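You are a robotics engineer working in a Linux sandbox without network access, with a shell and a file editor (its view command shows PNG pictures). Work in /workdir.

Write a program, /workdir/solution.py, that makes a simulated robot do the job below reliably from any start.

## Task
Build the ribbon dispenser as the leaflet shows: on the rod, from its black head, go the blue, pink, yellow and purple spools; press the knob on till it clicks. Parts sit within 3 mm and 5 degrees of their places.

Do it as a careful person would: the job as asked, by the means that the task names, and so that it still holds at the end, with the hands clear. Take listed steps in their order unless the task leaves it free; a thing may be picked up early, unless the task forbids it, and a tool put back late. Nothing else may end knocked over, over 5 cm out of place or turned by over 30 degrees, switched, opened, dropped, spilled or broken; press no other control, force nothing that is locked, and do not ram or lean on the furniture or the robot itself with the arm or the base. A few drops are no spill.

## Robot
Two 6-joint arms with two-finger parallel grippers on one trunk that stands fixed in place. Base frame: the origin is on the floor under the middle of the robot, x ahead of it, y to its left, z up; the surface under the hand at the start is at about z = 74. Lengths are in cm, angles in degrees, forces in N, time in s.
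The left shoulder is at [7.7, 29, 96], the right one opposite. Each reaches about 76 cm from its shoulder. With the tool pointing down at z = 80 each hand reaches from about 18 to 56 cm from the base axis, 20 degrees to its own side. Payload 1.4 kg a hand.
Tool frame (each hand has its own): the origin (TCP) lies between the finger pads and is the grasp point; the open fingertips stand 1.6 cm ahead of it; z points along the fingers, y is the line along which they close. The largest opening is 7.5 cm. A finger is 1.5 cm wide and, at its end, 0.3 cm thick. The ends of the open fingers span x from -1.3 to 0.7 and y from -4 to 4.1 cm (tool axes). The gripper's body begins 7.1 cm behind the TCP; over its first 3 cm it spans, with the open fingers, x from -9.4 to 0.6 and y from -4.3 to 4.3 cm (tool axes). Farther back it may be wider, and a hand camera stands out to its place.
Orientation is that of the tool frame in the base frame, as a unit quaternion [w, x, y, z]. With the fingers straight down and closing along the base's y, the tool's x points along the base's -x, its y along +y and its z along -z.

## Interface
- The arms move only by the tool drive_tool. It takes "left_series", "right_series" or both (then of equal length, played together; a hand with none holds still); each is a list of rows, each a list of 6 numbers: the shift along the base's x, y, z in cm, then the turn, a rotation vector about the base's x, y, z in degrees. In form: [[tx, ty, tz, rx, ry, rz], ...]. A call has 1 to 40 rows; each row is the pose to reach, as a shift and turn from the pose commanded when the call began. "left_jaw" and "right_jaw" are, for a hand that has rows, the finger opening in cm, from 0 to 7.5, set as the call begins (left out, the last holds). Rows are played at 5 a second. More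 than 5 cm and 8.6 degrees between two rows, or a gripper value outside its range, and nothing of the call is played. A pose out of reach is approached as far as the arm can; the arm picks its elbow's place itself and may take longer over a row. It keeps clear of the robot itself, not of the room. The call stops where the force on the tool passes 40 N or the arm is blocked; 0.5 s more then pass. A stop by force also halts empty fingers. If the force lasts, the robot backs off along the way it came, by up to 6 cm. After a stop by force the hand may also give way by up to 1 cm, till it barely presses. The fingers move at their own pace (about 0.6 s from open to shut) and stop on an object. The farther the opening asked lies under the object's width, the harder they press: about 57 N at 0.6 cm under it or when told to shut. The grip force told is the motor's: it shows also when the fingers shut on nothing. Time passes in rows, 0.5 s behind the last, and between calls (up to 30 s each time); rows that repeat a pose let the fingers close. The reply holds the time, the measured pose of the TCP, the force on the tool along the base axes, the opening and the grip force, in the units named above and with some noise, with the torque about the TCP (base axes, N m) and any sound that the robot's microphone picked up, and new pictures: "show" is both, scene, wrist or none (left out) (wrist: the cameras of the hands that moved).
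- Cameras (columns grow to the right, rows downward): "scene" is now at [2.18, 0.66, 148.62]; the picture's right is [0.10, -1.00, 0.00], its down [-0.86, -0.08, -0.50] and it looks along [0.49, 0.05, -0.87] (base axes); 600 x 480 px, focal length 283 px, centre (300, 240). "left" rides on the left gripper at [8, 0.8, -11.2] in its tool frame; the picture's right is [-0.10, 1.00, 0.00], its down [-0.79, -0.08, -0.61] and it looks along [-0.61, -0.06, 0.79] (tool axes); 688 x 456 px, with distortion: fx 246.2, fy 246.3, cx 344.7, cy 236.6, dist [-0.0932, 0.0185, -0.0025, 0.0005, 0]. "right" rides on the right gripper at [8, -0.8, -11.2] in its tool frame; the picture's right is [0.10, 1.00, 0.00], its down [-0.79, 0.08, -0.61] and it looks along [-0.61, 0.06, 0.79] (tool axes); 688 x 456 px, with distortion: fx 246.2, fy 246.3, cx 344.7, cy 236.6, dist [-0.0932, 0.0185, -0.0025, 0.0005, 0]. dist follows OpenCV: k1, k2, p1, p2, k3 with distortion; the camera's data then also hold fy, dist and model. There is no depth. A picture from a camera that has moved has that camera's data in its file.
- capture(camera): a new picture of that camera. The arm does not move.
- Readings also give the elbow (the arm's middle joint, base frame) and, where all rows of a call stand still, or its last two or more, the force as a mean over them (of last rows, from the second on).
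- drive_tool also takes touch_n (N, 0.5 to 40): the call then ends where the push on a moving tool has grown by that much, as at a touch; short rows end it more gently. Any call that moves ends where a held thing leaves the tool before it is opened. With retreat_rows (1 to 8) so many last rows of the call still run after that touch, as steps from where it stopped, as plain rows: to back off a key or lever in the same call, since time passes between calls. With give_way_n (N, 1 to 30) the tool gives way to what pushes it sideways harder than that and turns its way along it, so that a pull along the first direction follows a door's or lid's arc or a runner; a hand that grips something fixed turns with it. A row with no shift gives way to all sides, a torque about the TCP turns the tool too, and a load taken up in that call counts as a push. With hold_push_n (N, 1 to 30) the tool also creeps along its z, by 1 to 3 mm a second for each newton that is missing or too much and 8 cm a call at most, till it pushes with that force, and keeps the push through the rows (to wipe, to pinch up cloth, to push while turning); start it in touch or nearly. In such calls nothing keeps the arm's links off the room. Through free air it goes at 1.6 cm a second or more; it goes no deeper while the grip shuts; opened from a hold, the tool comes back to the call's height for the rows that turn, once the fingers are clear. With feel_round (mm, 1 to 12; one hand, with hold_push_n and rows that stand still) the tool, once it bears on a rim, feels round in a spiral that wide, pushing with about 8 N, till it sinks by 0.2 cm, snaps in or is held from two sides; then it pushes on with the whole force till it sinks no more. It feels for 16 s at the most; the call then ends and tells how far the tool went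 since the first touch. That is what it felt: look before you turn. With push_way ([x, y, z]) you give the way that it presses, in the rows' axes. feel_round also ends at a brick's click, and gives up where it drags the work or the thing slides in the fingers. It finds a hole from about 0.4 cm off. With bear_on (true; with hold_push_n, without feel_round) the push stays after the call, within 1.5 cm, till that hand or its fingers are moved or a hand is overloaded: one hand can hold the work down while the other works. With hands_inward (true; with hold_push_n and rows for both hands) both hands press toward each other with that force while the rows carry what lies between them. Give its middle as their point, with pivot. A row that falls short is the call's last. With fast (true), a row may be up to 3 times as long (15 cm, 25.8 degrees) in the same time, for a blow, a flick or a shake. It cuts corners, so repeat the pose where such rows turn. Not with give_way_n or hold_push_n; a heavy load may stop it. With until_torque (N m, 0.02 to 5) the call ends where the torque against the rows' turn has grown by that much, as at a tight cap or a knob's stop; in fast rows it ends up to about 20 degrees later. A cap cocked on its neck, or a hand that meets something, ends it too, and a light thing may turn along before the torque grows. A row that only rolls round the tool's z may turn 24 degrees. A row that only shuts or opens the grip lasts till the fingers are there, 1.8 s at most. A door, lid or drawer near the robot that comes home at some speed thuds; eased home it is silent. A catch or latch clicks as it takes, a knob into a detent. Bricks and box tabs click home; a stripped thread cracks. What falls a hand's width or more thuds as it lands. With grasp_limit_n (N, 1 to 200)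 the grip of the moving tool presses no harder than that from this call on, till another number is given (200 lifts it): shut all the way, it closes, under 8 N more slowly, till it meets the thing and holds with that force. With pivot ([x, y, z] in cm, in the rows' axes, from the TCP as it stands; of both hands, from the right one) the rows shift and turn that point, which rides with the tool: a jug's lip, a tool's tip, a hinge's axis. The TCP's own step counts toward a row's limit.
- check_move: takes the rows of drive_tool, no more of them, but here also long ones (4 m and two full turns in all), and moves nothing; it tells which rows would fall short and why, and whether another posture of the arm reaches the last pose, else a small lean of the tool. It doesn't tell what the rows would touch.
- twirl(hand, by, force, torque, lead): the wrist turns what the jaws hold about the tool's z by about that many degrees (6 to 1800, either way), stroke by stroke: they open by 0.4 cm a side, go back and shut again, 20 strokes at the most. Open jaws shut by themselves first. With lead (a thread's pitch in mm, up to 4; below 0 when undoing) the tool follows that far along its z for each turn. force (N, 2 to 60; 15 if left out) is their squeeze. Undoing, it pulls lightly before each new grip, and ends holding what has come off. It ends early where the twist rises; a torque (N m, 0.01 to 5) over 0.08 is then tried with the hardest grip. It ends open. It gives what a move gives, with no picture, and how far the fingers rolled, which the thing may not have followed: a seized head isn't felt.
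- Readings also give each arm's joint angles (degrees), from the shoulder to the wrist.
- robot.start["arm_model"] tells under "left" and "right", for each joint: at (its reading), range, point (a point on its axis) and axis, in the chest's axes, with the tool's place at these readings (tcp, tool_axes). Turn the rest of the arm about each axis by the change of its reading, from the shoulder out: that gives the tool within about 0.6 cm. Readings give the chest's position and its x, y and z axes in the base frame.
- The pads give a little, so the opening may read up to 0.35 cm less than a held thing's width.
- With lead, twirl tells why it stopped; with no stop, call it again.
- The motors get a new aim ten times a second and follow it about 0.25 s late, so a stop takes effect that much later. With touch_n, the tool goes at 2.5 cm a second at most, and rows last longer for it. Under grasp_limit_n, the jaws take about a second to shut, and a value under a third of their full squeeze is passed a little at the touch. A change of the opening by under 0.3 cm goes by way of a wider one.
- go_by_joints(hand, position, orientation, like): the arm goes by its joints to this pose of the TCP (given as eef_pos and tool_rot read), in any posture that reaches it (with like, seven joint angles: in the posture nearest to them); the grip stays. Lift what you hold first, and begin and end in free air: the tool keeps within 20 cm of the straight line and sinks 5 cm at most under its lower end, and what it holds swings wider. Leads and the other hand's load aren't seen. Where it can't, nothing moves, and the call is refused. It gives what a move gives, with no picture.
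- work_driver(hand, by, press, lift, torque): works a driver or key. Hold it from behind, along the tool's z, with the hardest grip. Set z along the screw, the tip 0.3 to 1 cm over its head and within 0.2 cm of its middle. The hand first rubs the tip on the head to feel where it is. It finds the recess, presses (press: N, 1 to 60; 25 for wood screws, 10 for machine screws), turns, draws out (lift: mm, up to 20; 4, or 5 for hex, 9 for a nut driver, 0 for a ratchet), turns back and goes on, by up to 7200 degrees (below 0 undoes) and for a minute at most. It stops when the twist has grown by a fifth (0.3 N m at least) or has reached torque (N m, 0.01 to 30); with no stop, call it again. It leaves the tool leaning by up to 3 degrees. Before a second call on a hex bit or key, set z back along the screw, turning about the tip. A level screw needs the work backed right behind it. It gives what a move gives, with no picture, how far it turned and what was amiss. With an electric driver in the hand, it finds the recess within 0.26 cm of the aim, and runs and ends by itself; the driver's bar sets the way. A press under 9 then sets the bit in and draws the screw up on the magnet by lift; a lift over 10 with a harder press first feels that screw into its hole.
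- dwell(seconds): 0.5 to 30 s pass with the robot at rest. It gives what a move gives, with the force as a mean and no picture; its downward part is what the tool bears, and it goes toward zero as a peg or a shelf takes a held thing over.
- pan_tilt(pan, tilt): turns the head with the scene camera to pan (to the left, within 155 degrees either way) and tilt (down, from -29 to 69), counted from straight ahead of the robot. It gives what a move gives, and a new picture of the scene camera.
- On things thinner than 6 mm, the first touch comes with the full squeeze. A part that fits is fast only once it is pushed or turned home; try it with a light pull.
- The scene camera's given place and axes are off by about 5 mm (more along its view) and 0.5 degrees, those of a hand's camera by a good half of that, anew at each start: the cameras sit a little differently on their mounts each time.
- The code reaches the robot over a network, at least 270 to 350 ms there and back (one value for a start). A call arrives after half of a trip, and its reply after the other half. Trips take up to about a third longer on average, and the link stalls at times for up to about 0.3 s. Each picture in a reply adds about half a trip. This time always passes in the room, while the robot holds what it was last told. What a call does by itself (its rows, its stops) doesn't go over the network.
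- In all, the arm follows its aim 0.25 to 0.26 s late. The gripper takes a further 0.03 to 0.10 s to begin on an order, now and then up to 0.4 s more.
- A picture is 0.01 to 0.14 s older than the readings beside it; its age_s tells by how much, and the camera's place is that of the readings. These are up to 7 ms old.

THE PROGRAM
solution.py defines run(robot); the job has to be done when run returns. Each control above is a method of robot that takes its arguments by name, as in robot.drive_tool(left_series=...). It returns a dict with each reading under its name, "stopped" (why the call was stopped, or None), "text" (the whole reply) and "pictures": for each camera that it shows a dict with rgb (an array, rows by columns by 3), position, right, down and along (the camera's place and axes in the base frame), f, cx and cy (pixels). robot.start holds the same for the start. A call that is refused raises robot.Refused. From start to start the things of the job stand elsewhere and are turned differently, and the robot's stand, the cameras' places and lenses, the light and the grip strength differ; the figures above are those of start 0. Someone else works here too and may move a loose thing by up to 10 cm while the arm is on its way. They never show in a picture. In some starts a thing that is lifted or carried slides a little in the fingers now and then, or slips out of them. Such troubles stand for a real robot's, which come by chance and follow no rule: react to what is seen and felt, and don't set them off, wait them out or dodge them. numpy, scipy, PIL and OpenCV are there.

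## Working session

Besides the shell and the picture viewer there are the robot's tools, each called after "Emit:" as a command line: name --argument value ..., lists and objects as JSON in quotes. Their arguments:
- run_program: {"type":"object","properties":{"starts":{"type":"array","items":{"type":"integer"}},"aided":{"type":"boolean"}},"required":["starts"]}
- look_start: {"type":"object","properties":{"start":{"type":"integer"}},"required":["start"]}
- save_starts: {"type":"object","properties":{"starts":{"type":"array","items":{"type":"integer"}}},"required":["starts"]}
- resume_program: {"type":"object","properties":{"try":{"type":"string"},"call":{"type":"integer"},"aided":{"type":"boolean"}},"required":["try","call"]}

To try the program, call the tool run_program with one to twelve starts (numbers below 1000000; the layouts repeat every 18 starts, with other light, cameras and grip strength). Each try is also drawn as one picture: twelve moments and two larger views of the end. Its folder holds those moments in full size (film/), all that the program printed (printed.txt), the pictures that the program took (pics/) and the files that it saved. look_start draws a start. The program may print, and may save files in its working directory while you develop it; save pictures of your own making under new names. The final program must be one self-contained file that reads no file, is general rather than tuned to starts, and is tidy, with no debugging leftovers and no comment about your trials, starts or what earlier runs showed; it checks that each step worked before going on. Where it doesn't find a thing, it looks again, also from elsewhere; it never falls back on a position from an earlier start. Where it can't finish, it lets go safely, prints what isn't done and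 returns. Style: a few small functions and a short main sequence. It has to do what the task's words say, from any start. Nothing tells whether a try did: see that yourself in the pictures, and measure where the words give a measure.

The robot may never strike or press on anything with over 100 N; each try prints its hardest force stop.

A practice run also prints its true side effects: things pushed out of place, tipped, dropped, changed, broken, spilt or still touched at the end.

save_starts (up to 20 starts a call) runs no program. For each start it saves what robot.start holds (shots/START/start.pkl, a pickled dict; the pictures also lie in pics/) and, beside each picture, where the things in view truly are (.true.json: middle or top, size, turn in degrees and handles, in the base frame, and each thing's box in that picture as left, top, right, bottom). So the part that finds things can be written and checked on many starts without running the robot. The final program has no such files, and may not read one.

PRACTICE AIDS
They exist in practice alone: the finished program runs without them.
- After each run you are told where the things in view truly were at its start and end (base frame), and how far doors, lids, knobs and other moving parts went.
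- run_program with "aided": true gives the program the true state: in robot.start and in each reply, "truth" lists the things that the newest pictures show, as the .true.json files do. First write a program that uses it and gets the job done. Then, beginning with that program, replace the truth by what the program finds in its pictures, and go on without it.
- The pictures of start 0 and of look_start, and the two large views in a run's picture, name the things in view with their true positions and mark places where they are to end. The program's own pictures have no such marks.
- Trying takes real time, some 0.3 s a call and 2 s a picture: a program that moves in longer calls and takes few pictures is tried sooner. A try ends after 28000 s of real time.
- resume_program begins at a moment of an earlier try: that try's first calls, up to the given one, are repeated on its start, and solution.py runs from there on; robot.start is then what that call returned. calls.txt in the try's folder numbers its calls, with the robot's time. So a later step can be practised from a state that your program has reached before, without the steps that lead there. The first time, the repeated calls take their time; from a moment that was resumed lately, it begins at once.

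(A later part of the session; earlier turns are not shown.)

```bash
cd /workdir && ls && wc -l src/*.py && cat src/a_geometry.py src/b_shapes.py
```

```text
dev
m0.png
m1.png
pics
runs
shots
solution.py
src
start0
truth_all.txt
v.png
  178 src/a_geometry.py
   83 src/b_shapes.py
  240 src/c_tracker.py
   58 src/d_kinematics.py
  190 src/e_arm.py
  166 src/f_job.py
  177 src/g_find.py
  103 src/h_choose.py
  159 src/i_handle.py
  243 src/j_steps.py
   40 src/k_main.py
 1637 total
"""Builds the ribbon dispenser. Lengths are in cm, angles in degrees, poses are 4 x 4 matrices."""
import collections
import contextlib
import itertools
import re

import cv2
import numpy as np
from numpy.linalg import inv, norm
from scipy.spatial import ConvexHull
from scipy.spatial.distance import cdist
from scipy.spatial.transform import Rotation

X, Y, Z = np.eye(3)


# ---------------------------------------------------------------- poses and solids

def shift(x=0.0, y=0.0, z=0.0):
    pose = np.eye(4)
    pose[:3, 3] = x, y, z
    return pose


def turn(x=0.0, y=0.0, z=0.0):
    pose = np.eye(4)
    pose[:3, :3] = cv2.Rodrigues(np.radians([x, y, z]))[0]
    return pose


def step(six):
    """The pose made of a shift and a rotation vector."""
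    return shift(*six[:3]) @ turn(*six[3:])


def pose_of(place, axes):
    pose = shift(*place)
    pose[:3, :3] = Rotation.from_matrix(np.transpose(axes)).as_matrix()
    return pose


def rotvec(pose):
    return Rotation.from_matrix(pose[:3, :3]).as_rotvec(degrees=True)


def between(a, b):
    """The shift and turn, in the base's axes, that lead from pose a to pose b."""
    return np.r_[b[:3, 3] - a[:3, 3], rotvec(b @ inv(a))]


def moved(pose, six):
    """The pose after a shift and a turn in the base's axes."""
    new = turn(*six[3:]) @ pose
    new[:3, 3] = pose[:3, 3] + six[:3]
    return new


def apply(pose, points):
    return np.asarray(points) @ pose[:3, :3].T + pose[:3, 3]


def unit(v):
    return v / (norm(v, axis=-1, keepdims=True) + 1e-12)


def angle(a, b):
    return np.degrees(np.arccos(np.clip(unit(a) @ unit(b), -1, 1)))


class Hull:
    """A convex solid with flat faces."""

    def __init__(self, corners, paint, spacing=0.3):
        corners = np.array(corners, float)
        hull = ConvexHull(corners)
        self.paint = paint
        self.planes = np.unique(hull.equations.round(6) + 0.0, axis=0)
        on = np.abs(corners @ self.planes[:, :3].T + self.planes[:, 3]) < 1e-4
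        rows = []
        for i, j in itertools.combinations(sorted(hull.vertices), 2):
            faces = np.flatnonzero(on[i] & on[j])
            if len(faces) == 2:
                way = corners[j] - corners[i]
                count = int(norm(way) / spacing + 0.5)
                rows += [[*(corners[i] + way * (k + 0.5) / count), *unit(way), *faces] for k in range(count)]
        rows = np.array(rows)
        self.points, self.ways, self.faces = rows[:, :3], rows[:, 3:6], rows[:, 6:].astype(int)
        self.skin = np.vstack([corners, self.points])

    def distance(self, points):
        return (points @ self.planes[:, :3].T + self.planes[:, 3]).max(1)

    def hit(self, eye, rays):
        """How far along each ray the solid begins, and its normal there."""
        slope = rays @ self.planes[:, :3].T + 1e-12
        far = -(self.planes[:, :3] @ eye + self.planes[:, 3]) / slope
        entries = np.where(slope < 0, far, -np.inf)
        enter, leave = entries.max(1), np.where(slope > 0, far, np.inf).min(1)
        return np.where((enter < leave) & (enter > 0), enter, np.inf), self.planes[entries.argmax(1), :3]

    def edges(self, eye):
        """Points on the edges that face the eye, and the edges' directions."""
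        facing = (self.planes[:, :3] @ eye + self.planes[:, 3] > 0)[self.faces].any(1)
        return self.points[facing], self.ways[facing]


class Drum:
    """A cylinder that runs from low to high along one of its part's axes."""

    def __init__(self, radius, low, high, paint, axis=Z, at=(0, 0, 0)):
        self.radius, self.half, self.paint, self.axis = radius, (high - low) / 2, paint, axis
        self.middle = at + axis * (low + high) / 2
        phases = np.linspace(0, 2 * np.pi, max(20, int(radius * 20)), endpoint=False)[:, None]
        self.spokes = np.cos(phases) * np.roll(axis, 1) + np.sin(phases) * np.roll(axis, 2)
        self.spine = self.middle + np.arange(0.15 - self.half, self.half - 0.1, 0.25)[:, None] * axis
        levels = np.linspace(-self.half, self.half, int(self.half * 2) + 2)
        self.skin = np.vstack([self.middle + axis * level + radius * self.spokes[::2] for level in levels])

    def distance(self, points):
        along = (points - self.middle) @ self.axis
        across = norm(points - self.middle - along[:, None] * self.axis, axis=1)
        return np.maximum(np.abs(along) - self.half, across - self.radius)

    def hit(self, eye, rays):
        level, slope = (eye - self.middle) @ self.axis, rays @ self.axis + 1e-12
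        start, flat = eye - self.middle - level * self.axis, rays - slope[:, None] * self.axis
        a, b = (flat * flat).sum(1) + 1e-12, flat @ start
        root = np.sqrt(np.maximum(b * b - a * (start @ start - self.radius ** 2), 0))
        wall, cap = (-b - root) / a, -level / slope - self.half / np.abs(slope)
        enter = np.maximum(wall, cap)
        leave = np.minimum((root - b) / a, cap + 2 * self.half / np.abs(slope))
        normals = np.where((wall > cap)[:, None], unit(start + flat * wall[:, None]),
                           -np.sign(slope)[:, None] * self.axis)
        return np.where((enter < leave) & (enter > 0), enter, np.inf), normals

    def edges(self, eye):
        level = (eye - self.middle) @ self.axis
        flat = eye - self.middle - level * self.axis
        cos = min(self.radius / (norm(flat) + 1e-9), 1)
        points, ways = [], []
        for side in (1, -1):
            near = (self.spokes @ flat > self.radius) & (self.half > 0.1)
            spokes = self.spokes[near | (side * level > self.half)]
            points.append(self.middle + side * self.half * self.axis + self.radius * spokes)
            ways.append(np.cross(spokes, self.axis))
            if cos < 1:
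                flank = cos * unit(flat) + side * np.sqrt(1 - cos * cos) * np.cross(self.axis, unit(flat))
                points.append(self.spine + self.radius * flank)
                ways.append(np.tile(self.axis, (len(self.spine), 1)))
        return np.vstack(points), np.vstack(ways)


class Ball:
    def __init__(self, radius, middle, paint):
        self.radius, self.middle, self.paint = radius, middle, paint
        self.skin = middle + radius * np.vstack([np.eye(3), -np.eye(3)])

    def distance(self, points):
        return norm(points - self.middle, axis=1) - self.radius

    def hit(self, eye, rays):
        start = eye - self.middle
        a, b = (rays * rays).sum(1), rays @ start
        square = b * b - a * (start @ start - self.radius ** 2)
        enter = (-b - np.sqrt(np.abs(square))) / a
        return np.where((square > 0) & (enter > 0), enter, np.inf), unit(start + rays * enter[:, None])

    def edges(self, eye):
        view = unit(eye - self.middle)
        side, phases = unit(np.cross(view, X + Y / 3)), np.linspace(0, 2 * np.pi, 16, endpoint=False)[:, None]
        spokes = np.cos(phases) * side + np.sin(phases) * np.cross(view, side)
        return self.middle + self.radius * spokes, np.cross(spokes, view)


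def box(xs, ys, zs, paint, spacing=0.3):
    """A box; a single number stands for that far to both sides."""
    spans = [(-s, s) if np.isscalar(s) else s for s in (xs, ys, zs)]
    return Hull(list(itertools.product(*spans)), paint, spacing)
# ---------------------------------------------------------------- the kit and the hands

COLOURS = ("blue", "pink", "yellow", "purple")
PAINT = {"board": (165, 147, 120), "beech": (155, 129, 99), "walnut": (105, 75, 58), "slot": (95, 75, 52),
         "pit": (35, 28, 26), "white": (215, 212, 212), "steel": (150, 150, 150), "black": (42, 42, 44),
         "red": (162, 60, 58), "blue": (85, 110, 172), "pink": (197, 118, 143), "yellow": (195, 170, 76),
         "purple": (120, 84, 150), "table": (117, 145, 138)}
TABLE, BOARD_THICK = 74.0, 0.6
HOLDER_X, HOLDER_YS, ROD_REST = 3.5, (16.5, 22.5), (-5.8, 29.5, 2.0)
BASE_TOP, SLOT_Y, SLOT_FLOOR = 2.2, 6.1, 0.8
UPRIGHT_TOP, PEG_TOP, HOLE_Z = 8.9, 10.4, 4.4
AXIS_Z, CRADLE_Z, SPOOL_WIDE, SPOOL_YS = SLOT_FLOOR + HOLE_Z, 5.12, 2.6, (4.2, 1.4, -1.4, -4.2)
HEAD_Y, HEAD, ROD_STEP, ROD_END, KNOB_Y, HANDLE_Z = 6.7, 1.8, 13.4, 14.5, -7.6, 10.3


def board_shape():
    """The origin is in the middle of the top; the ledge is at the far side."""
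    solids = [box(10.5, 34, (-BOARD_THICK, 0), "board", 0.8), box((9.7, 10.5), 34, (0, 2.4), "beech", 0.8)]
    solids += [box((HOLDER_X - 4, HOLDER_X + 4), (y - 1.55, y + 1.55), (0, 1.35), "beech", 0.5) for y in HOLDER_YS]
    return solids + [box((-7.7, -4.3), (y - 0.5, y + 0.5), (0, 1.7), "unseen") for y in (19, 28)]


def base_shape():
    solids = [box(4.2, 8.5, (0.15, BASE_TOP), "beech", 0.4)]
    for side in (1, -1):
        solids.append(box((side * 1.5, side * 2.3), 5.4, (BASE_TOP, 3.0), "beech", 0.4))
        solids.append(box(2.56, (side * SLOT_Y - 0.55, side * SLOT_Y + 0.55), (BASE_TOP - 0.1, BASE_TOP + 0.005),
                          "slot", 0.25))
    return solids


def upright_shape():
    return [box(2.5, 0.5, (0, UPRIGHT_TOP), "walnut"), Drum(0.4, UPRIGHT_TOP, PEG_TOP - 0.4, "beech"),
            Ball(0.4, Z * (PEG_TOP - 0.4), "beech"), Drum(0.47, -0.505, 0.505, "bore", Y, Z * HOLE_Z)]


def spool_shape(colour):
    return [Drum(2.38, -1.28, 1.28, colour), Drum(2.6, 1.28, 1.3, colour), Drum(2.6, -1.3, -1.28, colour),
            Drum(1.62, -1.305, 1.305, "white"), Drum(0.64, -1.31, 1.31, "pit")]


def rod_shape():
    """The origin is under the head; z runs to the tip."""
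    return [Drum(1.19, -HEAD, 0, "black"), Drum(0.4, 0, ROD_STEP, "steel"),
            Drum(0.28, ROD_STEP, ROD_END - 0.28, "steel"), Ball(0.28, Z * (ROD_END - 0.28), "steel")]


def knob_shape():
    """The hole opens toward -z."""
    return [Drum(1.2, -0.9, 0.9, "red"), Drum(0.3, -0.905, 0, "pit")]


def handle_shape():
    return [box(1.0, 7.4, 0.6, "walnut")] + [Drum(0.48, -0.605, 0.605, "bore", Z, Y * y) for y in (SLOT_Y, -SLOT_Y)]


def finger_shape(side):
    """The origin is on the pad."""
    tip = [(0.6, 0, 1.6), (-0.6, 0, 1.7), (0.6, 0.14, 1.6), (-0.6, 0.14, 1.7)]
    waist = [(0.63, 0, -1.0), (-2.63, 0, -1.0), (0.63, 0.62, -1.0), (-2.63, 0.62, -1.0)]
    knuckle = [(0.7, 0, -4.7), (-5.5, 0, -4.7), (0.7, 2.04, -4.7), (-5.5, 2.04, -4.7)]
    brace = [(-5.7, 0, -3.2), (-5.7, 1.2, -3.2), (-5.7, 0, -6.6), (-5.7, 2.4, -6.6), (-5.7, 2.4, -4.7)]
    heel = [(-9.9, y, z) for y in (0, 0.8) for z in (-4.7, -6.6)]
    pieces = [(tip + waist, "black", 0.3), (waist + knuckle, "black", 0.3), (tip[1::2] + brace, "air", 0.6),
              (brace + heel, "air", 0.8)]
    return ([Hull(np.array(corners) * (1, side, 1), *look) for corners, *look in pieces]
            + [box((-6.4, 0.8), (0, side * 2.4), (-6.6, -4.6), "unseen", 0.8)])


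def palm_shape(camera):
    """The gripper's body and motor, and the camera on its stalk."""
    cube = np.array(list(itertools.product((-1, 1), repeat=3)))
    stalk = np.vstack([apply(camera, -0.8 * Z) + 0.5 * cube, (-2, 0, -13) + 0.5 * cube])
    return [box((-9.4, 0.7), 4.7, (-9.6, -6.6), "unseen", 1.0), Drum(3.0, -20, -9.6, "unseen", Z, -4.4 * X),
            box((-2.4, 0.7), 4.7, (-6.6, -6.0), "unseen", 1.0),
            Hull(apply(camera, 1.3 * (cube - 0.6 * Z)), "air", 1.3), Hull(stalk, "air", 1.0)]


def surroundings_shape():
    """The table, and the room behind and beside the board that is left to other things."""
    behind = [(x, y, z) for x, z in ((12, 0), (20, 28), (40, 0), (40, 28)) for y in (-60, 60)]
    return [box(40, 70, (-5, -BOARD_THICK), "unseen", 20), Hull(behind, "air", 20),
            box(25, (-70, -38), (-1, 4.5), "air", 20)]
```

```bash
cd /workdir && cat src/c_tracker.py src/d_kinematics.py
```

```text
# ---------------------------------------------------------------- seeing

class Frame:
    """A rigid thing whose pose is kept relative to its parent's."""

    def __init__(self, name, parent, local, shape, index):
        self.name, self.parent, self.local, self.shape = name, parent, local, shape
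        self.index = np.arange(6 * index, 6 * index + 6)
        self.shown, self.match = 0, 0.0  # how much edge the last picture should show, and the share found
        self.home, self.twins, self.rests, self.grips, self.pinched = None, [], [], [], 0.0
        self.skin = np.vstack([solid.skin for solid in shape] or [np.zeros((0, 3))])

    @property
    def pose(self):
        return self.local if self.parent is None else self.parent.pose @ self.local

    @property
    def place(self):
        return self.pose[:3, 3]

    def rides_on(self, other):
        return self is other or (self.parent is not None and self.parent.rides_on(other))


class Picture:
    def __init__(self, data):
        self.rgb = cv2.GaussianBlur(data["rgb"].astype(np.float32), (0, 0), 0.6)
        self.focal = np.array([data["f"], data.get("fy", data["f"])])
        self.centre = np.array([data["cx"], data["cy"]])
        self.lens = np.array(data.get("dist", np.zeros(5)), float)

    def pixels(self, flat):
        """From the ideal image plane at distance 1 to pixels."""
        k1, k2, p1, p2, k3 = self.lens
        x, y = flat[..., 0], flat[..., 1]
        r = x * x + y * y
        gain = 1 + r * (k1 + r * (k2 + r * k3))
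        bent = np.stack([x * gain + 2 * p1 * x * y + p2 * (r + 2 * x * x),
                         y * gain + 2 * p2 * x * y + p1 * (r + 2 * y * y)], -1)
        return bent * self.focal + self.centre

    def inside(self, flat):
        pixels = self.pixels(np.clip(flat, -3, 3))
        return ((pixels > 4) & (pixels < np.array(self.rgb.shape[1::-1]) - 5)).all(-1)

    def sample(self, flat):
        return cv2.remap(self.rgb, self.pixels(flat).astype(np.float32), None, cv2.INTER_LINEAR,
                         borderMode=cv2.BORDER_REPLICATE)


TINT = np.array([[0.2, 1, 0], [0.2, -1, 1], [0.2, 0, -1]])  # from log RGB to brightness and two hues


def cast(frames, eye, rays):
    """For each ray, how far it gets and the tint that it should meet (nan if unknown)."""
    depth, tint = np.full(len(rays), np.inf), np.full((len(rays), 3), np.nan)
    for frame in frames:
        pose = frame.pose
        own_eye, own_rays = apply(inv(pose), eye), rays @ pose[:3, :3]
        ways = unit(own_rays)
        for solid in (solid for solid in frame.shape if solid.paint != "air"):
            low, high = solid.skin.min(0), solid.skin.max(0)
            middle = (low + high) / 2 - own_eye
            near = np.flatnonzero(middle @ middle - (ways @ middle) ** 2 < (norm(high - low) / 2 + 0.1) ** 2)
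            far, normals = solid.hit(own_eye, own_rays[near])
            first = far < depth[near]
            light = 0.5 * (np.maximum(normals[first] @ pose[2, :3], -0.3) - 1)
            depth[near[first]] = far[first]
            tint[near[first]] = (np.log(PAINT.get(solid.paint, [np.nan] * 3)) + light[:, None]) @ TINT
    return depth, tint


class Edges:
    """The model's edges that a camera should see, each with the likeliest edges near it in the picture."""

    def __init__(self, frames, camera, picture, only=None):
        self.frames, self.camera, self.picture, self.focal = frames, camera, picture, picture.focal[0]
        pose = camera.pose
        self.eye, self.axes = pose[:3, 3], pose[:3, :3]
        rows = np.vstack([np.zeros((0, 8)), *self.outlines(only)])
        seen = (rows[:, :3] - self.eye) @ self.axes
        keep = (seen[:, 2] > 1) & picture.inside(seen[:, :2] / np.maximum(seen[:, 2:], 1))
        rows, seen = rows[keep], seen[keep]
        flat, ways = seen[:, :2] / seen[:, 2:], rows[:, 3:6] @ self.axes
        along = ways[:, :2] - flat * ways[:, 2:]
        across = unit(along)[:, ::-1] * (1, -1)
        rays = np.vstack([np.c_[flat + across * off / self.focal, np.ones(len(flat))] for off in (0, 1.5, -1.5)])
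        depth, tint = cast(frames, self.eye, rays @ self.axes.T)
        depth, tint = depth.reshape(3, -1), tint.reshape(3, -1, 3)
        keep = (depth[0] > seen[:, 2] - 0.06) & (depth.min(0) > seen[:, 2] - 1.0)
        keep &= ~(norm(tint[1] - tint[2], axis=1) < 0.12)
        self.points, self.owner, self.solid = rows[keep, :3], rows[keep, 6].astype(int), rows[keep, 7].astype(int)
        self.ways = rows[keep, 3:6]
        self.flat, self.across, self.depth = flat[keep], across[keep], seen[keep, 2]
        self.weight = np.minimum(norm(along[keep], axis=1) * 0.1 * self.focal / self.depth, 1)
        self.expected = np.nan_to_num(tint[1] - tint[2])[keep]
        self.offsets, self.quality = np.zeros((2, len(self.flat), 1))

    def outlines(self, only):
        """Rows of point, direction and owner; with only, of the frames that it moves against the camera."""
        for number, frame in enumerate(self.frames):
            if only and frame.rides_on(only) == self.camera.rides_on(only):
                continue
            if frame.name == "finger" and (frame.pinched or frame.parent is not self.camera.parent):
                continue
            pose = frame.pose
            for k, solid in enumerate(frame.shape):
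                if solid.paint not in ("unseen", "air"):
                    points, ways = solid.edges(apply(inv(pose), self.eye))
                    yield np.c_[apply(pose, points), ways @ pose[:3, :3].T, np.tile((number, k), (len(points), 1))]

    def measure(self, reach):
        """Finds the offsets in pixels of the best colour steps across each edge, and how well they suit it."""
        if not len(self.flat):
            return self
        picture, expected = self.picture, self.expected
        offsets = np.arange(-reach - 2, reach + 3)
        line = self.flat[:, None] + self.across[:, None] * offsets[:, None] / self.focal
        along = (self.across[:, ::-1] * (1, -1))[:, None] / self.focal
        colours = np.mean([picture.sample(line + along * off) for off in (-1.3, 0, 1.3)], 0)
        rise, level = colours[:, 2:] - colours[:, :-2], colours[:, 2:-2] + 12
        size = norm(rise, axis=2)
        before, here, after = size[:, :-2], size[:, 1:-1], size[:, 2:]
        change = (rise[:, 1:-1] / level) @ TINT
        agree = np.where(norm(expected, axis=1)[:, None] > 0.12, (unit(change) * unit(expected)[:, None]).sum(2), 0.5)
        strength = norm(change, axis=2) / (0.04 + 0.08 * norm(expected, axis=1))[:, None]
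        quality = (here >= before) * (here > after) * np.clip(agree * 1.5, 0, 1) * (1 - np.exp(-strength ** 2))
        quality *= 1 - np.exp(-(here / 7) ** 2)
        exact = offsets[2:-2] + 0.5 * (after - before) / np.maximum(2 * here - before - after, 1e-6)
        best = np.argsort(-quality, axis=1)[:, :2 + reach // 5]
        self.offsets, self.quality = np.take_along_axis(exact, best, 1), np.take_along_axis(quality, best, 1)
        return self

    def slopes(self, frame):
        """How many pixels each edge moves for a shift or turn of the frame in its own axes."""
        sign = np.array([f.rides_on(frame) - self.camera.rides_on(frame) for f in self.frames])[self.owner]
        pull = np.c_[self.across, -(self.across * self.flat).sum(1)] @ self.axes.T
        pull *= (sign * self.focal / self.depth)[:, None]
        pose = frame.pose
        return np.c_[pull @ pose[:3, :3], np.radians(np.cross(self.points - pose[:3, 3], pull) @ pose[:3, :3])]

    def nearest(self, moves, width):
        """The offset that each edge takes as its own once it has moved, and the trust in it."""
        trust = self.quality * np.exp(-0.5 * np.minimum(((self.offsets - moves[:, None]) / width) ** 2, 50))
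        rows, best = np.arange(len(moves)), trust.argmax(1)
        return np.clip(self.offsets[rows, best], -99, 99), trust[rows, best]

    def search(self, slopes, root, random, count):
        """The step of one frame that lays most edges on the picture's; root is that of the step's covariance."""
        slopes = slopes @ root
        rows = random.permutation(np.flatnonzero(slopes.any(1)))[:300]
        if len(rows) < 8:
            return np.zeros(6)
        slopes, offsets = slopes[rows], self.offsets[rows].astype(np.float32)
        quality = (self.quality[rows] * self.weight[rows, None]).astype(np.float32)
        tries = random.normal(size=(count, 6)) * np.linspace(0, 1.5, count)[:, None]
        for width in np.geomspace(max(1.0, 0.4 * norm(slopes, axis=1).mean()), 0.9, 7):
            miss = offsets - (tries @ slopes.T).astype(np.float32)[..., None]
            trust = quality * np.exp(-0.5 * np.minimum((miss / np.float32(width)) ** 2, 50))
            score = trust.max(2).sum(1) - 0.5 * (tries ** 2).sum(1)
            trust /= (0.3 + trust.sum(2, keepdims=True)) * width ** 2 * 4
            stiffness = (slopes.T * trust.sum(2)[:, None]) @ slopes + np.eye(6)
            tries += np.linalg.solve(stiffness, ((trust * miss).sum(2) @ slopes - tries)[..., None])[..., 0]
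        return root @ tries[score.argmax()]


class Scene:
    """All frames with the joint uncertainty of their poses: a Kalman filter fed by edges in pictures."""

    def __init__(self):
        self.frames, self.spread, self.random = [], np.zeros((0, 0)), np.random.default_rng(0)

    def add(self, name, parent, local, shape=(), doubt=(0, 0)):
        frame = Frame(name, parent, local, shape, len(self.frames))
        self.frames.append(frame)
        self.spread = np.pad(self.spread, (0, 6))
        self.loosen(frame, doubt)
        return frame

    def loosen(self, frame, doubt, axes=None):
        """Adds doubt (cm and degrees, one value or three of each) along the frame's axes or those of a pose."""
        root = np.diag(np.r_[np.ones(3) * doubt[0], np.ones(3) * doubt[1]])
        if axes is not None:
            own = inv(frame.pose) @ axes
            lever = np.radians(np.cross(own[:3, 3], own[:3, :3].T).T)
            root = np.block([[own[:3, :3], lever], [np.zeros((3, 3)), own[:3, :3]]]) @ root
        self.spread[np.ix_(frame.index, frame.index)] += root @ root.T

    def put(self, frame, parent, pose, doubt, axes=None):
        """Forgets what was known of the frame's pose and begins anew."""
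        frame.parent, frame.local = parent, inv(parent.pose) @ pose
        self.spread[frame.index] = self.spread[:, frame.index] = 0
        self.loosen(frame, doubt, axes)

    def nudge(self, origins, steps):
        for frame, origin in zip(self.frames, origins):
            frame.local = origin @ step(steps[frame.index])

    def seek(self, frame, camera, picture, tries=1):
        """Shifts the frame alone onto the picture, and tells what share of the edges that it moves is there."""
        origin, found = frame.local, []
        root = np.linalg.cholesky(self.spread[np.ix_(frame.index, frame.index)] + 1e-10 * np.eye(6))
        for attempt in range(tries):
            frame.local = origin @ step(root @ self.random.normal(size=6) * np.sqrt(attempt) * 0.5)
            for share in np.array([1, 0.35, 0.12]) * (1 + 0.1 * attempt):
                edges = Edges(self.frames, camera, picture, frame)
                slopes = edges.slopes(frame)
                reach = int(min(4 + 2.5 * share * norm(slopes @ root, axis=1).max(initial=0), 70))
                change = edges.measure(reach).search(slopes, root * share, self.random, 10 + reach)
                frame.local = frame.local @ step(change)
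                if reach < 16:
                    break
            found.append((edges.weight @ edges.nearest(slopes @ change, 1.0)[1] / (edges.weight.sum() + 1), frame.local))
            if found[-1][0] > 0.45 or (attempt == 0 and edges.weight.sum() < 15):
                break
        best = max(found, key=lambda f: f[0])
        match, frame.local = best if best[0] > found[0][0] + 0.1 else found[0]
        return match

    def fit(self, camera, picture, unsure=(), tries=1):
        """Lays the model on the picture: first each unsure frame by a wide search, then all together."""
        origins, steps = [f.local for f in self.frames], np.zeros(len(self.spread))
        for frame in unsure:
            origin = frame.local
            self.seek(frame, camera, picture, tries)
            steps[frame.index] = change = between(np.eye(4), inv(origin) @ frame.local)
            self.spread[np.ix_(frame.index, frame.index)] += 0.2 * np.outer(change, change)
        for widths in ((2.5, 2.0, 1.5, 1.2, 1.0), (1.2, 1.0, 0.8, 0.7, 0.7)):
            edges, start = Edges(self.frames, camera, picture).measure(5), steps
            slopes = np.hstack([edges.slopes(frame) for frame in self.frames])
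            for width in widths:
                offsets, trust = edges.nearest(slopes @ (steps - start), width)
                weighted = slopes.T * trust * edges.weight / (1.5 * width) ** 2
                spread = np.linalg.solve(np.eye(len(steps)) + self.spread @ (weighted @ slopes), self.spread)
                steps = spread @ (weighted @ (offsets + slopes @ start))
            self.nudge(origins, steps)
        self.spread = (spread + spread.T) / 2
        for number, frame in enumerate(self.frames):
            weight = edges.weight * (edges.owner == number)
            frame.shown, frame.match = weight.sum(), weight @ trust / (weight.sum() + 1e-9)
# ---------------------------------------------------------------- moving

JOINTS = [0, 1, 3, 4, 5, 6]  # the readings that belong to joints that move


def swing(a, b, axis):
    """The turn about the axis that leads from direction a to direction b."""
    return np.degrees(np.arctan2(np.linalg.det([axis, a, b]), a @ b - (a @ axis) * (b @ axis)))


class Chain:
    """An arm's kinematics: a yaw joint, three pitch joints and two joints that cross in the wrist."""

    def __init__(self, model, chest):
        self.rest, self.range = np.array(model["at"])[JOINTS], np.array(model["range"])[JOINTS]
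        self.points = apply(chest, model["point"])[JOINTS]
        self.axes = unit(np.array(model["axis"])[JOINTS] @ chest[:3, :3].T)
        self.tool = chest @ pose_of(model["tcp"], model["tool_axes"])
        self.wrist = self.points[5] + self.axes[5] * (self.axes[5] @ (self.points[4] - self.points[5]))

    def links(self, joints):
        """How each link has moved from its rest."""
        moves = [shift(*point) @ turn(*axis * change) @ shift(*-point)
                 for point, axis, change in zip(self.points, self.axes, joints - self.rest)]
        return list(itertools.accumulate(moves, np.matmul))

    def pose(self, joints):
        return self.links(joints)[-1] @ self.tool

    def slopes(self, joints):
        """The tool's shift and turn for a degree of each joint."""
        links = self.links(joints)
        axes = np.array([link[:3, :3] @ axis for link, axis in zip(links, self.axes)])
        levers = (links[-1] @ self.tool)[:3, 3] - [apply(link, point) for link, point in zip(links, self.points)]
        return np.vstack([np.radians(np.cross(axes, levers)).T, axes.T])

    def solve(self, pose):
        """The joints for a pose of the tool, and their least distance in degrees from a limit."""
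        foot, shoulder, elbow, forearm = self.points[:4]
        up, pitch, _, _, lean, roll = self.axes
        move = pose @ inv(self.tool)
        yaw = swing(self.wrist - foot, apply(move, self.wrist) - foot, up)
        move = shift(*foot) @ turn(*-yaw * up) @ shift(*-foot) @ move
        aim, before = move[:3, :3] @ roll, swing(pitch, roll, lean)
        leaned, pitched = np.sign(before) * angle(pitch, aim) - before, swing(roll, aim, pitch)
        rolled = swing(lean, (turn(*-leaned * lean) @ turn(*-pitched * pitch) @ move)[:3, :3] @ lean, roll)
        span = apply(move, self.wrist) + apply(turn(*pitched * pitch), forearm - self.wrist) - shoulder
        upper, lower = elbow - shoulder, forearm - elbow
        cos = (span @ span - upper @ upper - lower @ lower) / (2 * norm(upper) * norm(lower))
        bent = np.degrees(np.arccos(np.clip(cos, -1, 0.99))) - swing(upper, lower, pitch)
        raised = swing(upper + apply(turn(*bent * pitch), lower), span, pitch)
        joints = (self.rest + [yaw, raised, bent, pitched - raised - bent, leaned, rolled] + 180) % 360 - 180
        stretch = norm(upper) + norm(lower) - norm(span) - 0.2
        return joints, min((joints - self.range[:, 0]).min() - 1, (self.range[:, 1] - joints).min() - 1, 3 * stretch)

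    def nearest(self, pose):
        """Joints within their limits that come close to the pose."""
        return np.clip(self.solve(pose)[0], self.range[:, 0] + 1, self.range[:, 1] - 1)
```

```bash
cd /workdir && cat src/e_arm.py src/f_job.py
```

```text
class Trouble(Exception):
    """A step went wrong and may be tried again."""


STICTION = np.array([0.2, 0.35, -0.45, 0.5, 0.5, 0.5])  # how far each joint may rest off its command
GIRTH = (5, 5, 6, 4, 4, 3.5)  # the arm's radius at each joint
DOWN = turn(0, 180)


class Arm:
    """One arm. It takes true poses, and learns from its camera how they differ from its readings."""

    def __init__(self, job, side):
        start, scene = job.robot.start, job.scene
        self.job, self.side, self.sign = job, side, 1 if side == "left" else -1
        self.chain = Chain(start["arm_model"][side], pose_of(start["chest position"], start["chest axes"]))
        self.aim = self.pose_in(start)
        mount = inv(self.aim) @ camera_pose(start["pictures"][side])
        self.reading = scene.add("reading", None, self.aim)
        self.tool = scene.add(side + " hand", self.reading, np.eye(4), palm_shape(mount), (0.7, 3.2))
        self.camera = scene.add("camera", self.tool, mount, doubt=(0.3, 0.3))
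        self.fingers = [scene.add("finger", self.tool, np.eye(4), finger_shape(s)) for s in (1, -1)]
        self.held, self.lessons, self.weights, self.leftover = None, [], np.zeros(21), np.zeros(6)
        self.width, self.force, self.checks = None, None, 0
        self.hold, self.bound_for = None, []  # how it took its last part, and where it is to go with it
        self.clear = self.aim  # where it last was in free air
        self.read(start)
        scene.fit(self.camera, Picture(start["pictures"][side]), [self.camera], tries=12)  # on its own fingers

    def pose_in(self, reply):
        w, *xyz = reply[self.side + "_tool_rot"]
        return pose_of(reply[self.side + "_eef_pos"], Rotation.from_quat([*xyz, w]).as_matrix().T)

    def read(self, reply):
        before, self.reading.local = self.reading.local, self.pose_in(reply)
        self.tool.local = inv(self.reading.local) @ moved(self.reading.local, self.error(self.reading.local))
        way = between(before, self.reading.local)
        way = min(norm(way[:3]) + 0.3 * norm(way[3:]), 15)
        self.job.scene.loosen(self.tool, (0.04 + 0.02 * way, 0.15 + 0.05 * way))
        self.width = reply[self.side + "_width"]
        self.force = np.array(reply.get(self.side + "_mean force", reply[self.side + "_ft_force"]))
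        for finger, side in zip(self.fingers, (1, -1)):
            finger.local, finger.pinched = shift(y=side * self.width / 2), bool(self.held)

    def causes(self, reading):
        """How joint offsets, sag, and offsets at the tool and at the shoulder would displace the tool."""
        slopes = self.chain.slopes(self.chain.nearest(reading))
        lever = reading[:3, :3] @ (-4.4, 0, -11)
        load = (np.degrees(slopes[2]) + np.cross(slopes[3:].T, lever)[:, 2]) * (0, 0.012, 0.012, 0.06, 0.08, 0)
        at_tool = np.vstack([reading[:3, :3], np.zeros((3, 3))])
        return np.hstack([slopes * (0.3, 0.2, 0.5, 2, 1.5, 3), slopes * load, 0.25 * at_tool,
                          np.diag([0.7, 0.7, 0.4, 0.5, 0.5, 0.5])])

    def error(self, reading):
        return self.causes(reading) @ self.weights + self.leftover

    def learn(self):
        """Takes in where the last picture has shown the tool to be."""
        causes, error = self.causes(self.reading.pose), between(self.reading.pose, self.tool.pose)
        self.lessons = [old for old in self.lessons if norm(old[0] - causes) > 0.4] + [(causes, error)]
        noise = np.array([0.1, 0.1, 0.1, 0.25, 0.25, 0.25])
        rows = np.vstack([c / noise[:, None] for c, _ in self.lessons])
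        wanted = np.hstack([e / noise for _, e in self.lessons])
        self.weights = np.linalg.solve(rows.T @ rows + np.eye(rows.shape[1]), rows.T @ wanted)
        self.leftover = error - causes @ self.weights

    def command(self, pose):
        """The reading at which the tool truly has this pose."""
        return moved(pose, -self.error(moved(pose, -self.error(pose))))

    def reach(self, pose):
        """Degrees left to the nearest joint limit."""
        margin = self.chain.solve(pose)[1]
        return self.chain.solve(moved(pose, -self.error(pose)))[1] if abs(margin) < 15 else margin

    def body(self, pose):
        """The whole arm at that pose of the tool, as balls: rows of middle and radius."""
        links = self.chain.links(self.chain.nearest(pose))
        joints = [np.r_[apply(link, point), radius] for link, point, radius in zip(links, self.chain.points, GIRTH)]
        hand = np.vstack([self.tool.skin, *(apply(finger.local, finger.skin) for finger in self.fingers)])[::5]
        return np.vstack([*(np.linspace(a, b, 9) for a, b in itertools.pairwise(joints[1:])),
                          np.c_[apply(pose, hand), np.zeros(len(hand))]])

    def leeway(self, pose):
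        """How far the arm would be from the other one, both where that is and where it is bound for."""
        other, own = self.job.other(self), self.body(self.command(pose))
        poses = [other.aim] + [other.command(goal) for goal in other.bound_for if other.held]
        theirs = np.vstack([other.body(at) for at in poses])
        return (cdist(own[:, :3], theirs[:, :3]) - own[:, 3:] - theirs[:, 3]).min()

    def play(self, commands, jaw=None, **options):
        """Drives through the commands, and tells whether something has kept the arm from their end."""
        if jaw is not None:
            options[self.side + "_jaw"] = float(np.clip(jaw, 0, 7.5))
        for _ in range(4 + len(commands) // 40):
            options[self.side + "_series"] = [between(self.aim, command).tolist() for command in commands[:40]]
            reply = self.job.call("drive_tool", **options)
            short = re.search(r"out of reach.*?(\d+)", reply["text"])
            played = int(short[1]) if short else len(commands[:40])
            self.aim, commands = commands[played - 1], commands[played:]
            off = between(self.aim, self.reading.pose)
            if reply["stopped"] or short or "hold_push_n" in options or norm(off[:3]) > 1.0 or norm(off[3:]) > 2.5:
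                self.aim, self.checks = self.reading.pose, 0
            self.check_hold()
            crowded = "meet the other arm" in reply["text"]
            self.job.elbow_room += 1.5 * crowded
            if reply["stopped"] or crowded:
                return True
            if not commands:
                return False
        return norm(between(self.aim, commands[-1]) / (1, 1, 1, 3, 3, 3)) > 1

    def drive(self, commands, jaw=None):
        if self.play(commands, jaw):
            raise Trouble(f"the {self.side} arm was stopped")

    def check_hold(self):
        if self.held and self.width < self.held.pinched - 0.45:
            part = self.let_go()
            self.job.lose(part)
            raise Trouble(f"the {part.name} slipped out of the fingers")

    def let_go(self):
        part, self.held = self.held, None
        self.job.scene.put(part, self.job.board, part.pose, (0.1, 1.5))
        return part

    def line(self, goal, pace):
        """Commands along the straight way to the goal, so many cm apart."""
        way = between(self.aim, self.command(goal))
        count = int(max(norm(way[:3]), norm(way[3:]) / 2.7) / pace) + 1
        return [moved(self.aim, way * (k + 1) / count) for k in range(count)]

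    def quiver(self, command):
        """Shakes the command by about the joints' stiction, so that the joints come to the middle of it."""
        shake = self.chain.slopes(self.chain.nearest(command)) @ STICTION
        return [moved(command, shake * size * (-1) ** k) for k, size in enumerate(np.linspace(1.7, 0.5, 8))]

    def move(self, goal, pace=1.0, exact=False, free=True):
        """Goes straight to the goal. An exact move through free air also shows where the command truly lies."""
        commands = self.line(goal, pace)
        self.drive(commands + (self.quiver(commands[-1]) if exact else []) + commands[-1:])
        if exact and free and norm(self.force) < 3.6:
            self.checks = min(self.checks + 1, 6)
            self.aim = moved(self.aim, between(self.aim, self.reading.pose) / (self.checks + 0.2))

    def wriggle(self, goal, sway, pivot):
        """Creeps to the goal and rocks the held part about a point on its axis, so that its end finds its mate."""
        way, part = between(self.aim, self.command(goal)), self.held.local @ shift(z=pivot)
        rocks = [turn(z=17 * k) @ turn(sway * np.sin(k * np.pi / 2)) @ turn(z=-17 * k) for k in range(33)]
        self.drive([moved(self.aim, way * (k + 1) / 33) @ part @ rock @ inv(part) for k, rock in enumerate(rocks)])

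    def grip(self, jaw, **options):
        self.play([self.aim] * 2, jaw, **options)

    def travel(self, goal, jaw=None):
        """Goes to the goal: straight up, across by the joints at the lowest height that is clear, and down."""
        ends, ways = (self.aim, self.command(goal)), []
        lowest = min(end[2, 3] for end in ends)
        for height in np.arange(lowest, max(lowest + 1, self.job.board.place[2] + 25), 2.0):
            up, down = ([self.chain.nearest(shift(z=z) @ end) for z in np.linspace(0, max(height - end[2, 3], 0), 6)]
                        for end in ends)
            across = self.by_joints([up[-1], down[-1]])
            room = min(self.job.room(self, moved(c, self.error(c)), max(self.width, jaw or 0), slack=1.0) for c in across)
            ways.append((room, self.by_joints(up) + across + self.by_joints(down[::-1])))
            if room > 1.5:
                break
        self.clear = None
        self.drive(max(ways, key=lambda way: way[0])[1] + [self.chain.pose(down[0])] * 3, jaw)
        self.clear, self.checks = goal, min(self.checks, 0.4)

    def by_joints(self, stops):
        """Commands that lead through these sets of joint angles, and slow down toward both ends."""
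        lengths = [0]
        for a, b in zip(stops, stops[1:]):
            speeds = [self.chain.slopes(joints) @ (b - a) for joints in (a, (a + b) / 2, b)]
            lengths.append(lengths[-1] + 1e-6 + max(max(norm(s[:3]) / 2.0, norm(s[3:]) / 5.5) for s in speeds))
        even = np.linspace(0, 1, int(lengths[-1]) + (4 if lengths[-1] > 0.01 else 2))[1:]
        eased = (even - 0.06 * np.sin(2 * np.pi * even)) * lengths[-1]
        return [self.chain.pose(np.array([np.interp(at, lengths, joint) for joint in np.transpose(stops)])) for at in eased]

    def park(self):
        """Takes the hand to its own side, out of the scene camera's view of the board."""
        goal = shift(*self.chain.points[0][:2] + (19, 13 * self.sign), self.chain.points[1][2]) @ turn(y=-10) @ DOWN
        if not self.held and norm(self.tool.place - goal[:3, 3]) > 4:
            self.travel(goal)


def camera_pose(data):
    return pose_of(data["position"], [data["right"], data["down"], data["along"]])
# ---------------------------------------------------------------- knowing where things are

def spins(degrees):
    return [turn(z=z) for z in np.arange(0, 360, degrees)]


ROUND = spins(7.5)
HALF_TURN = spins(180)
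NOWHERE = shift(z=-1000)
PLATE = (16.3, 84.8)  # the x and z of the edge of the robot's mounting plate, from which the hands are kept
RESTING = ((0.4, 0.4, 0.05), (1, 1, 4))  # the doubt about a thing that lies on a level surface
TIPPED = shift(2.6, 0, -1.3) @ turn(y=-16) @ shift(-2.6, 0, 1.3)  # a spool let go like this settles on its rim


def lacks(thing, share=0.35):
    """Whether the last picture should show the thing, and clearly less than that share of its edges is there."""
    return thing.shown * (share - thing.match) > 4.5


class Grip:
    """A way to hold a part: the tool's pose in the part's frame, and how the part is tipped when it is let go."""

    def __init__(self, cost, tool, width, let_go):
        self.cost, self.tool, self.width, self.let_go = cost, tool, width, let_go


def grips(width, at, tilts, back=0.0, cost=0.0, let_go=np.eye(4)):
    """Grips of a part, the best first: tilted about the line on which the fingers close, and drawn back."""
    return [Grip(cost + 0.25 * k, at @ turn(y=-tilt) @ DOWN @ shift(z=-back), width, let_go)
            for k, tilt in enumerate(tilts)]


class Job:
    """The robot, and what it knows of the kit."""

    def __init__(self, robot):
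        self.robot, self.scene, self.sounds, self.pictures = robot, Scene(), "", {}
        self.elbow_room = 2.8  # how far the arms keep apart
        self.floor = self.scene.add("floor", None, np.eye(4))
        self.head = self.scene.add("head", None, np.eye(4))
        self.camera = self.scene.add("camera", self.head, np.eye(4), doubt=((0.3, 0.3, 0.7), 0.4))
        self.board = self.scene.add("board", self.floor, NOWHERE, board_shape())
        self.around = self.scene.add("surroundings", self.board, np.eye(4), surroundings_shape())
        self.base = self.scene.add("base", self.floor, NOWHERE, base_shape())
        flat, on_side, over, across = np.eye(4), turn(90), turn(180), turn(z=90)
        self.uprights = [self.part("upright", upright_shape(), shift(0, y, SLOT_FLOOR), HALF_TURN, [on_side, flat],
                                   grips(1.0, shift(z=7), (10, 20, 0, 30, 40, 48))
                                   + grips(5.0, shift(z=6.5) @ across, (52, 60, -42), 1.5, 3))
                         for y in (-SLOT_Y, SLOT_Y)]
        self.spools = [self.part(colour + " spool", spool_shape(colour), shift(0, y, CRADLE_Z) @ on_side,
                                 ROUND + [over @ spin for spin in ROUND], [flat, on_side],
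                                 grips(5.2, flat, (44, 48, 40, 52), 0.9, 0, TIPPED)
                                 + grips(5.2, shift(z=-0.5), (108, 115, 100, 92, 122, 128), 1.0))
                       for colour, y in zip(COLOURS, SPOOL_YS)]
        self.rod = self.part("rod", rod_shape(), shift(0, HEAD_Y, AXIS_Z) @ on_side, ROUND, [turn(93.5)],
                             grips(2.38, shift(z=-1.1), (-118, -105, -90), 0.7)
                             + grips(2.38, shift(z=-1.4), (137, 141, 105, 90), 0.8, 0.5))
        self.knob = self.part("knob", knob_shape(), shift(0, KNOB_Y, AXIS_Z) @ on_side, ROUND, [flat, over, on_side],
                              grips(2.4, shift(z=0.4), (-30, -25, -33, 48), 0.75)
                              + grips(2.4, flat, (140, -132), 1.3, 2))
        self.handle = self.part("handle", handle_shape(), shift(z=HANDLE_Z),
                                HALF_TURN + [over @ spin for spin in HALF_TURN], [flat, turn(y=90)],
                                grips(2.0, shift(z=-0.25) @ across, (15, 0, -15), 1.65)
                                + grips(2.0, shift(z=-0.05) @ across, (30, 42), 1.65, 0.5)
                                + grips(2.0, shift(y=-3, z=-0.05) @ across, (30, 42), 1.65, 1.5))
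        self.parts = [*self.uprights, *self.spools, self.rod, self.knob, self.handle]
        self.arms = self.left, self.right = Arm(self, "left"), Arm(self, "right")

    def part(self, name, shape, home, twins, rests, ways_to_grip):
        """A part, its place in the base, the turns that leave it looking the same and the ways in which it can lie."""
        part = self.scene.add(name, self.floor, NOWHERE, shape)
        part.home, part.twins, part.rests, part.grips = home, twins, rests, ways_to_grip
        return part

    def call(self, control, **arguments):
        reply = getattr(self.robot, control)(**arguments)
        self.sounds += "".join(line for line in reply["text"].splitlines() if line.startswith("heard"))
        if "left_eef_pos" in reply:
            for arm in self.arms:
                arm.read(reply)
        return reply

    def other(self, arm):
        return self.right if arm is self.left else self.left

    def lose(self, part):
        self.scene.put(part, self.floor, NOWHERE, (0, 0))

    def seated(self, parts):
        return [part for part in parts if part.parent is self.base]

    def is_lost(self, part):
        return part.parent is self.floor

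    def look(self, arm, *unsure):
        """Takes a picture with the hand's camera, fits the model to it and follows up what is not as expected."""
        picture = self.pictures[arm.camera] = Picture(self.call("capture", camera=arm.side)["pictures"][arm.side])
        self.scene.loosen(self.base, ((0.02, 0.02, 0), (0, 0, 0.1)))
        for part in self.parts:
            if part.parent is self.board:
                self.scene.loosen(part, (0.01, 0.15))
        self.scene.fit(arm.camera, picture, [arm.tool, *unsure], tries=12)
        if max((thing.match for thing in (self.board, self.base) if thing.shown > 40), default=1) < 0.25:
            self.scene.put(arm.tool, arm.reading, moved(arm.reading.pose, arm.error(arm.reading.pose)), (0.7, 3))
            raise Trouble(f"the {arm.side} camera does not show what it should")
        for thing in [self.base, *self.parts]:
            loose = thing.parent is self.board or (thing.parent is not self.base and thing in unsure)
            if loose and thing.match < 0.3 and (thing.shown > 70 or (thing in unsure and lacks(thing, 0.45))):
                self.follow_up(arm.camera, thing)
        if self.base.shown > 90 and self.base.match < 0.2:
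            if not self.seated(self.parts):
                self.lose(self.base)
            raise Trouble("the base is no longer where it was")
        for each in self.arms:
            each.leftover += between(each.reading.pose, each.tool.pose) - each.error(each.reading.pose)
        arm.learn()

    def follow_up(self, camera, thing):
        """Looks for a thing that is not where it was: first close by, and then all over the picture."""
        scene, picture, before = self.scene, self.pictures[camera], (thing.local, self.scene.spread.copy())
        lying = thing.parent is self.board
        middle = thing.parent.pose if thing.parent.name.endswith("hand") else shift(*apply(thing.pose, thing.skin.mean(0)))
        scene.loosen(thing, ((0.8, 0.8, 0), (0, 0, 8)) if thing is self.base else (0.5, 8), middle)
        needed = max(0.5, thing.match + 14 / thing.shown)
        if scene.seek(thing, camera, picture, tries=8) > needed or (lying and spot(self, camera, thing)):
            scene.fit(camera, picture)
        else:
            thing.local, scene.spread = before

    def overview(self, pan=None, tilt=58):
        """Takes a picture with the scene camera, the hands out of its way."""
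        for arm in self.arms:
            arm.park()
        pan = np.degrees(np.arctan2(*self.board.place[1::-1])) if pan is None else pan
        data = self.call("pan_tilt", pan=float(pan), tilt=tilt)["pictures"]["scene"]
        self.head.local, self.pictures[self.camera] = camera_pose(data), Picture(data)
        self.scene.loosen(self.camera, (0.1, 0.1))

    def room(self, arm, pose, width, ignore=(), slack=0.0):
        """The hand's least distance from other things, as a multiple of what its errors call for."""
        pieces = [(arm.tool, pose)] + [(f, pose @ shift(y=s * width / 2)) for f, s in zip(arm.fingers, (1, -1))]
        if arm.held and arm.held not in ignore:
            pieces.append((arm.held, pose @ arm.held.local))
        skin, least = np.vstack([apply(at, piece.skin) for piece, at in pieces]), 4.0
        if skin[:, 0].min() < PLATE[0] + 5:
            least = (apply(arm.command(pose) @ inv(pose), skin)[:, ::2] - PLATE).max(1).min() / 0.4
        if self.other(arm).tool not in ignore:
            least = min(least, (arm.leeway(pose) - self.elbow_room) / 0.7)
        for thing in [self.board, self.around, self.base, *self.parts]:
            if thing is not arm.held and thing not in ignore:
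                least = min(least, gap(thing, thing.pose, skin, pose, slack))
                points = apply(thing.pose, thing.skin)
                points = points[((points > skin.min(0) - 3) & (points < skin.max(0) + 3)).all(1)]
                if len(points):
                    least = min(least, *(gap(piece, at, points, pose, slack) for piece, at in pieces))
        return least


def gap(thing, pose, points, tool, slack):
    """The points' least distance from a thing; one unit is 1.5 mm at the TCP and more away from it."""
    own = apply(inv(pose), points)
    near = ((own > thing.skin.min(0) - 3) & (own < thing.skin.max(0) + 3)).all(1)
    if not near.any():
        return np.inf
    distance = np.min([solid.distance(own[near]) for solid in thing.shape], 0) - slack
    return (distance / (0.12 + 0.035 * norm(points[near] - tool[:3, 3], axis=1))).min()
```

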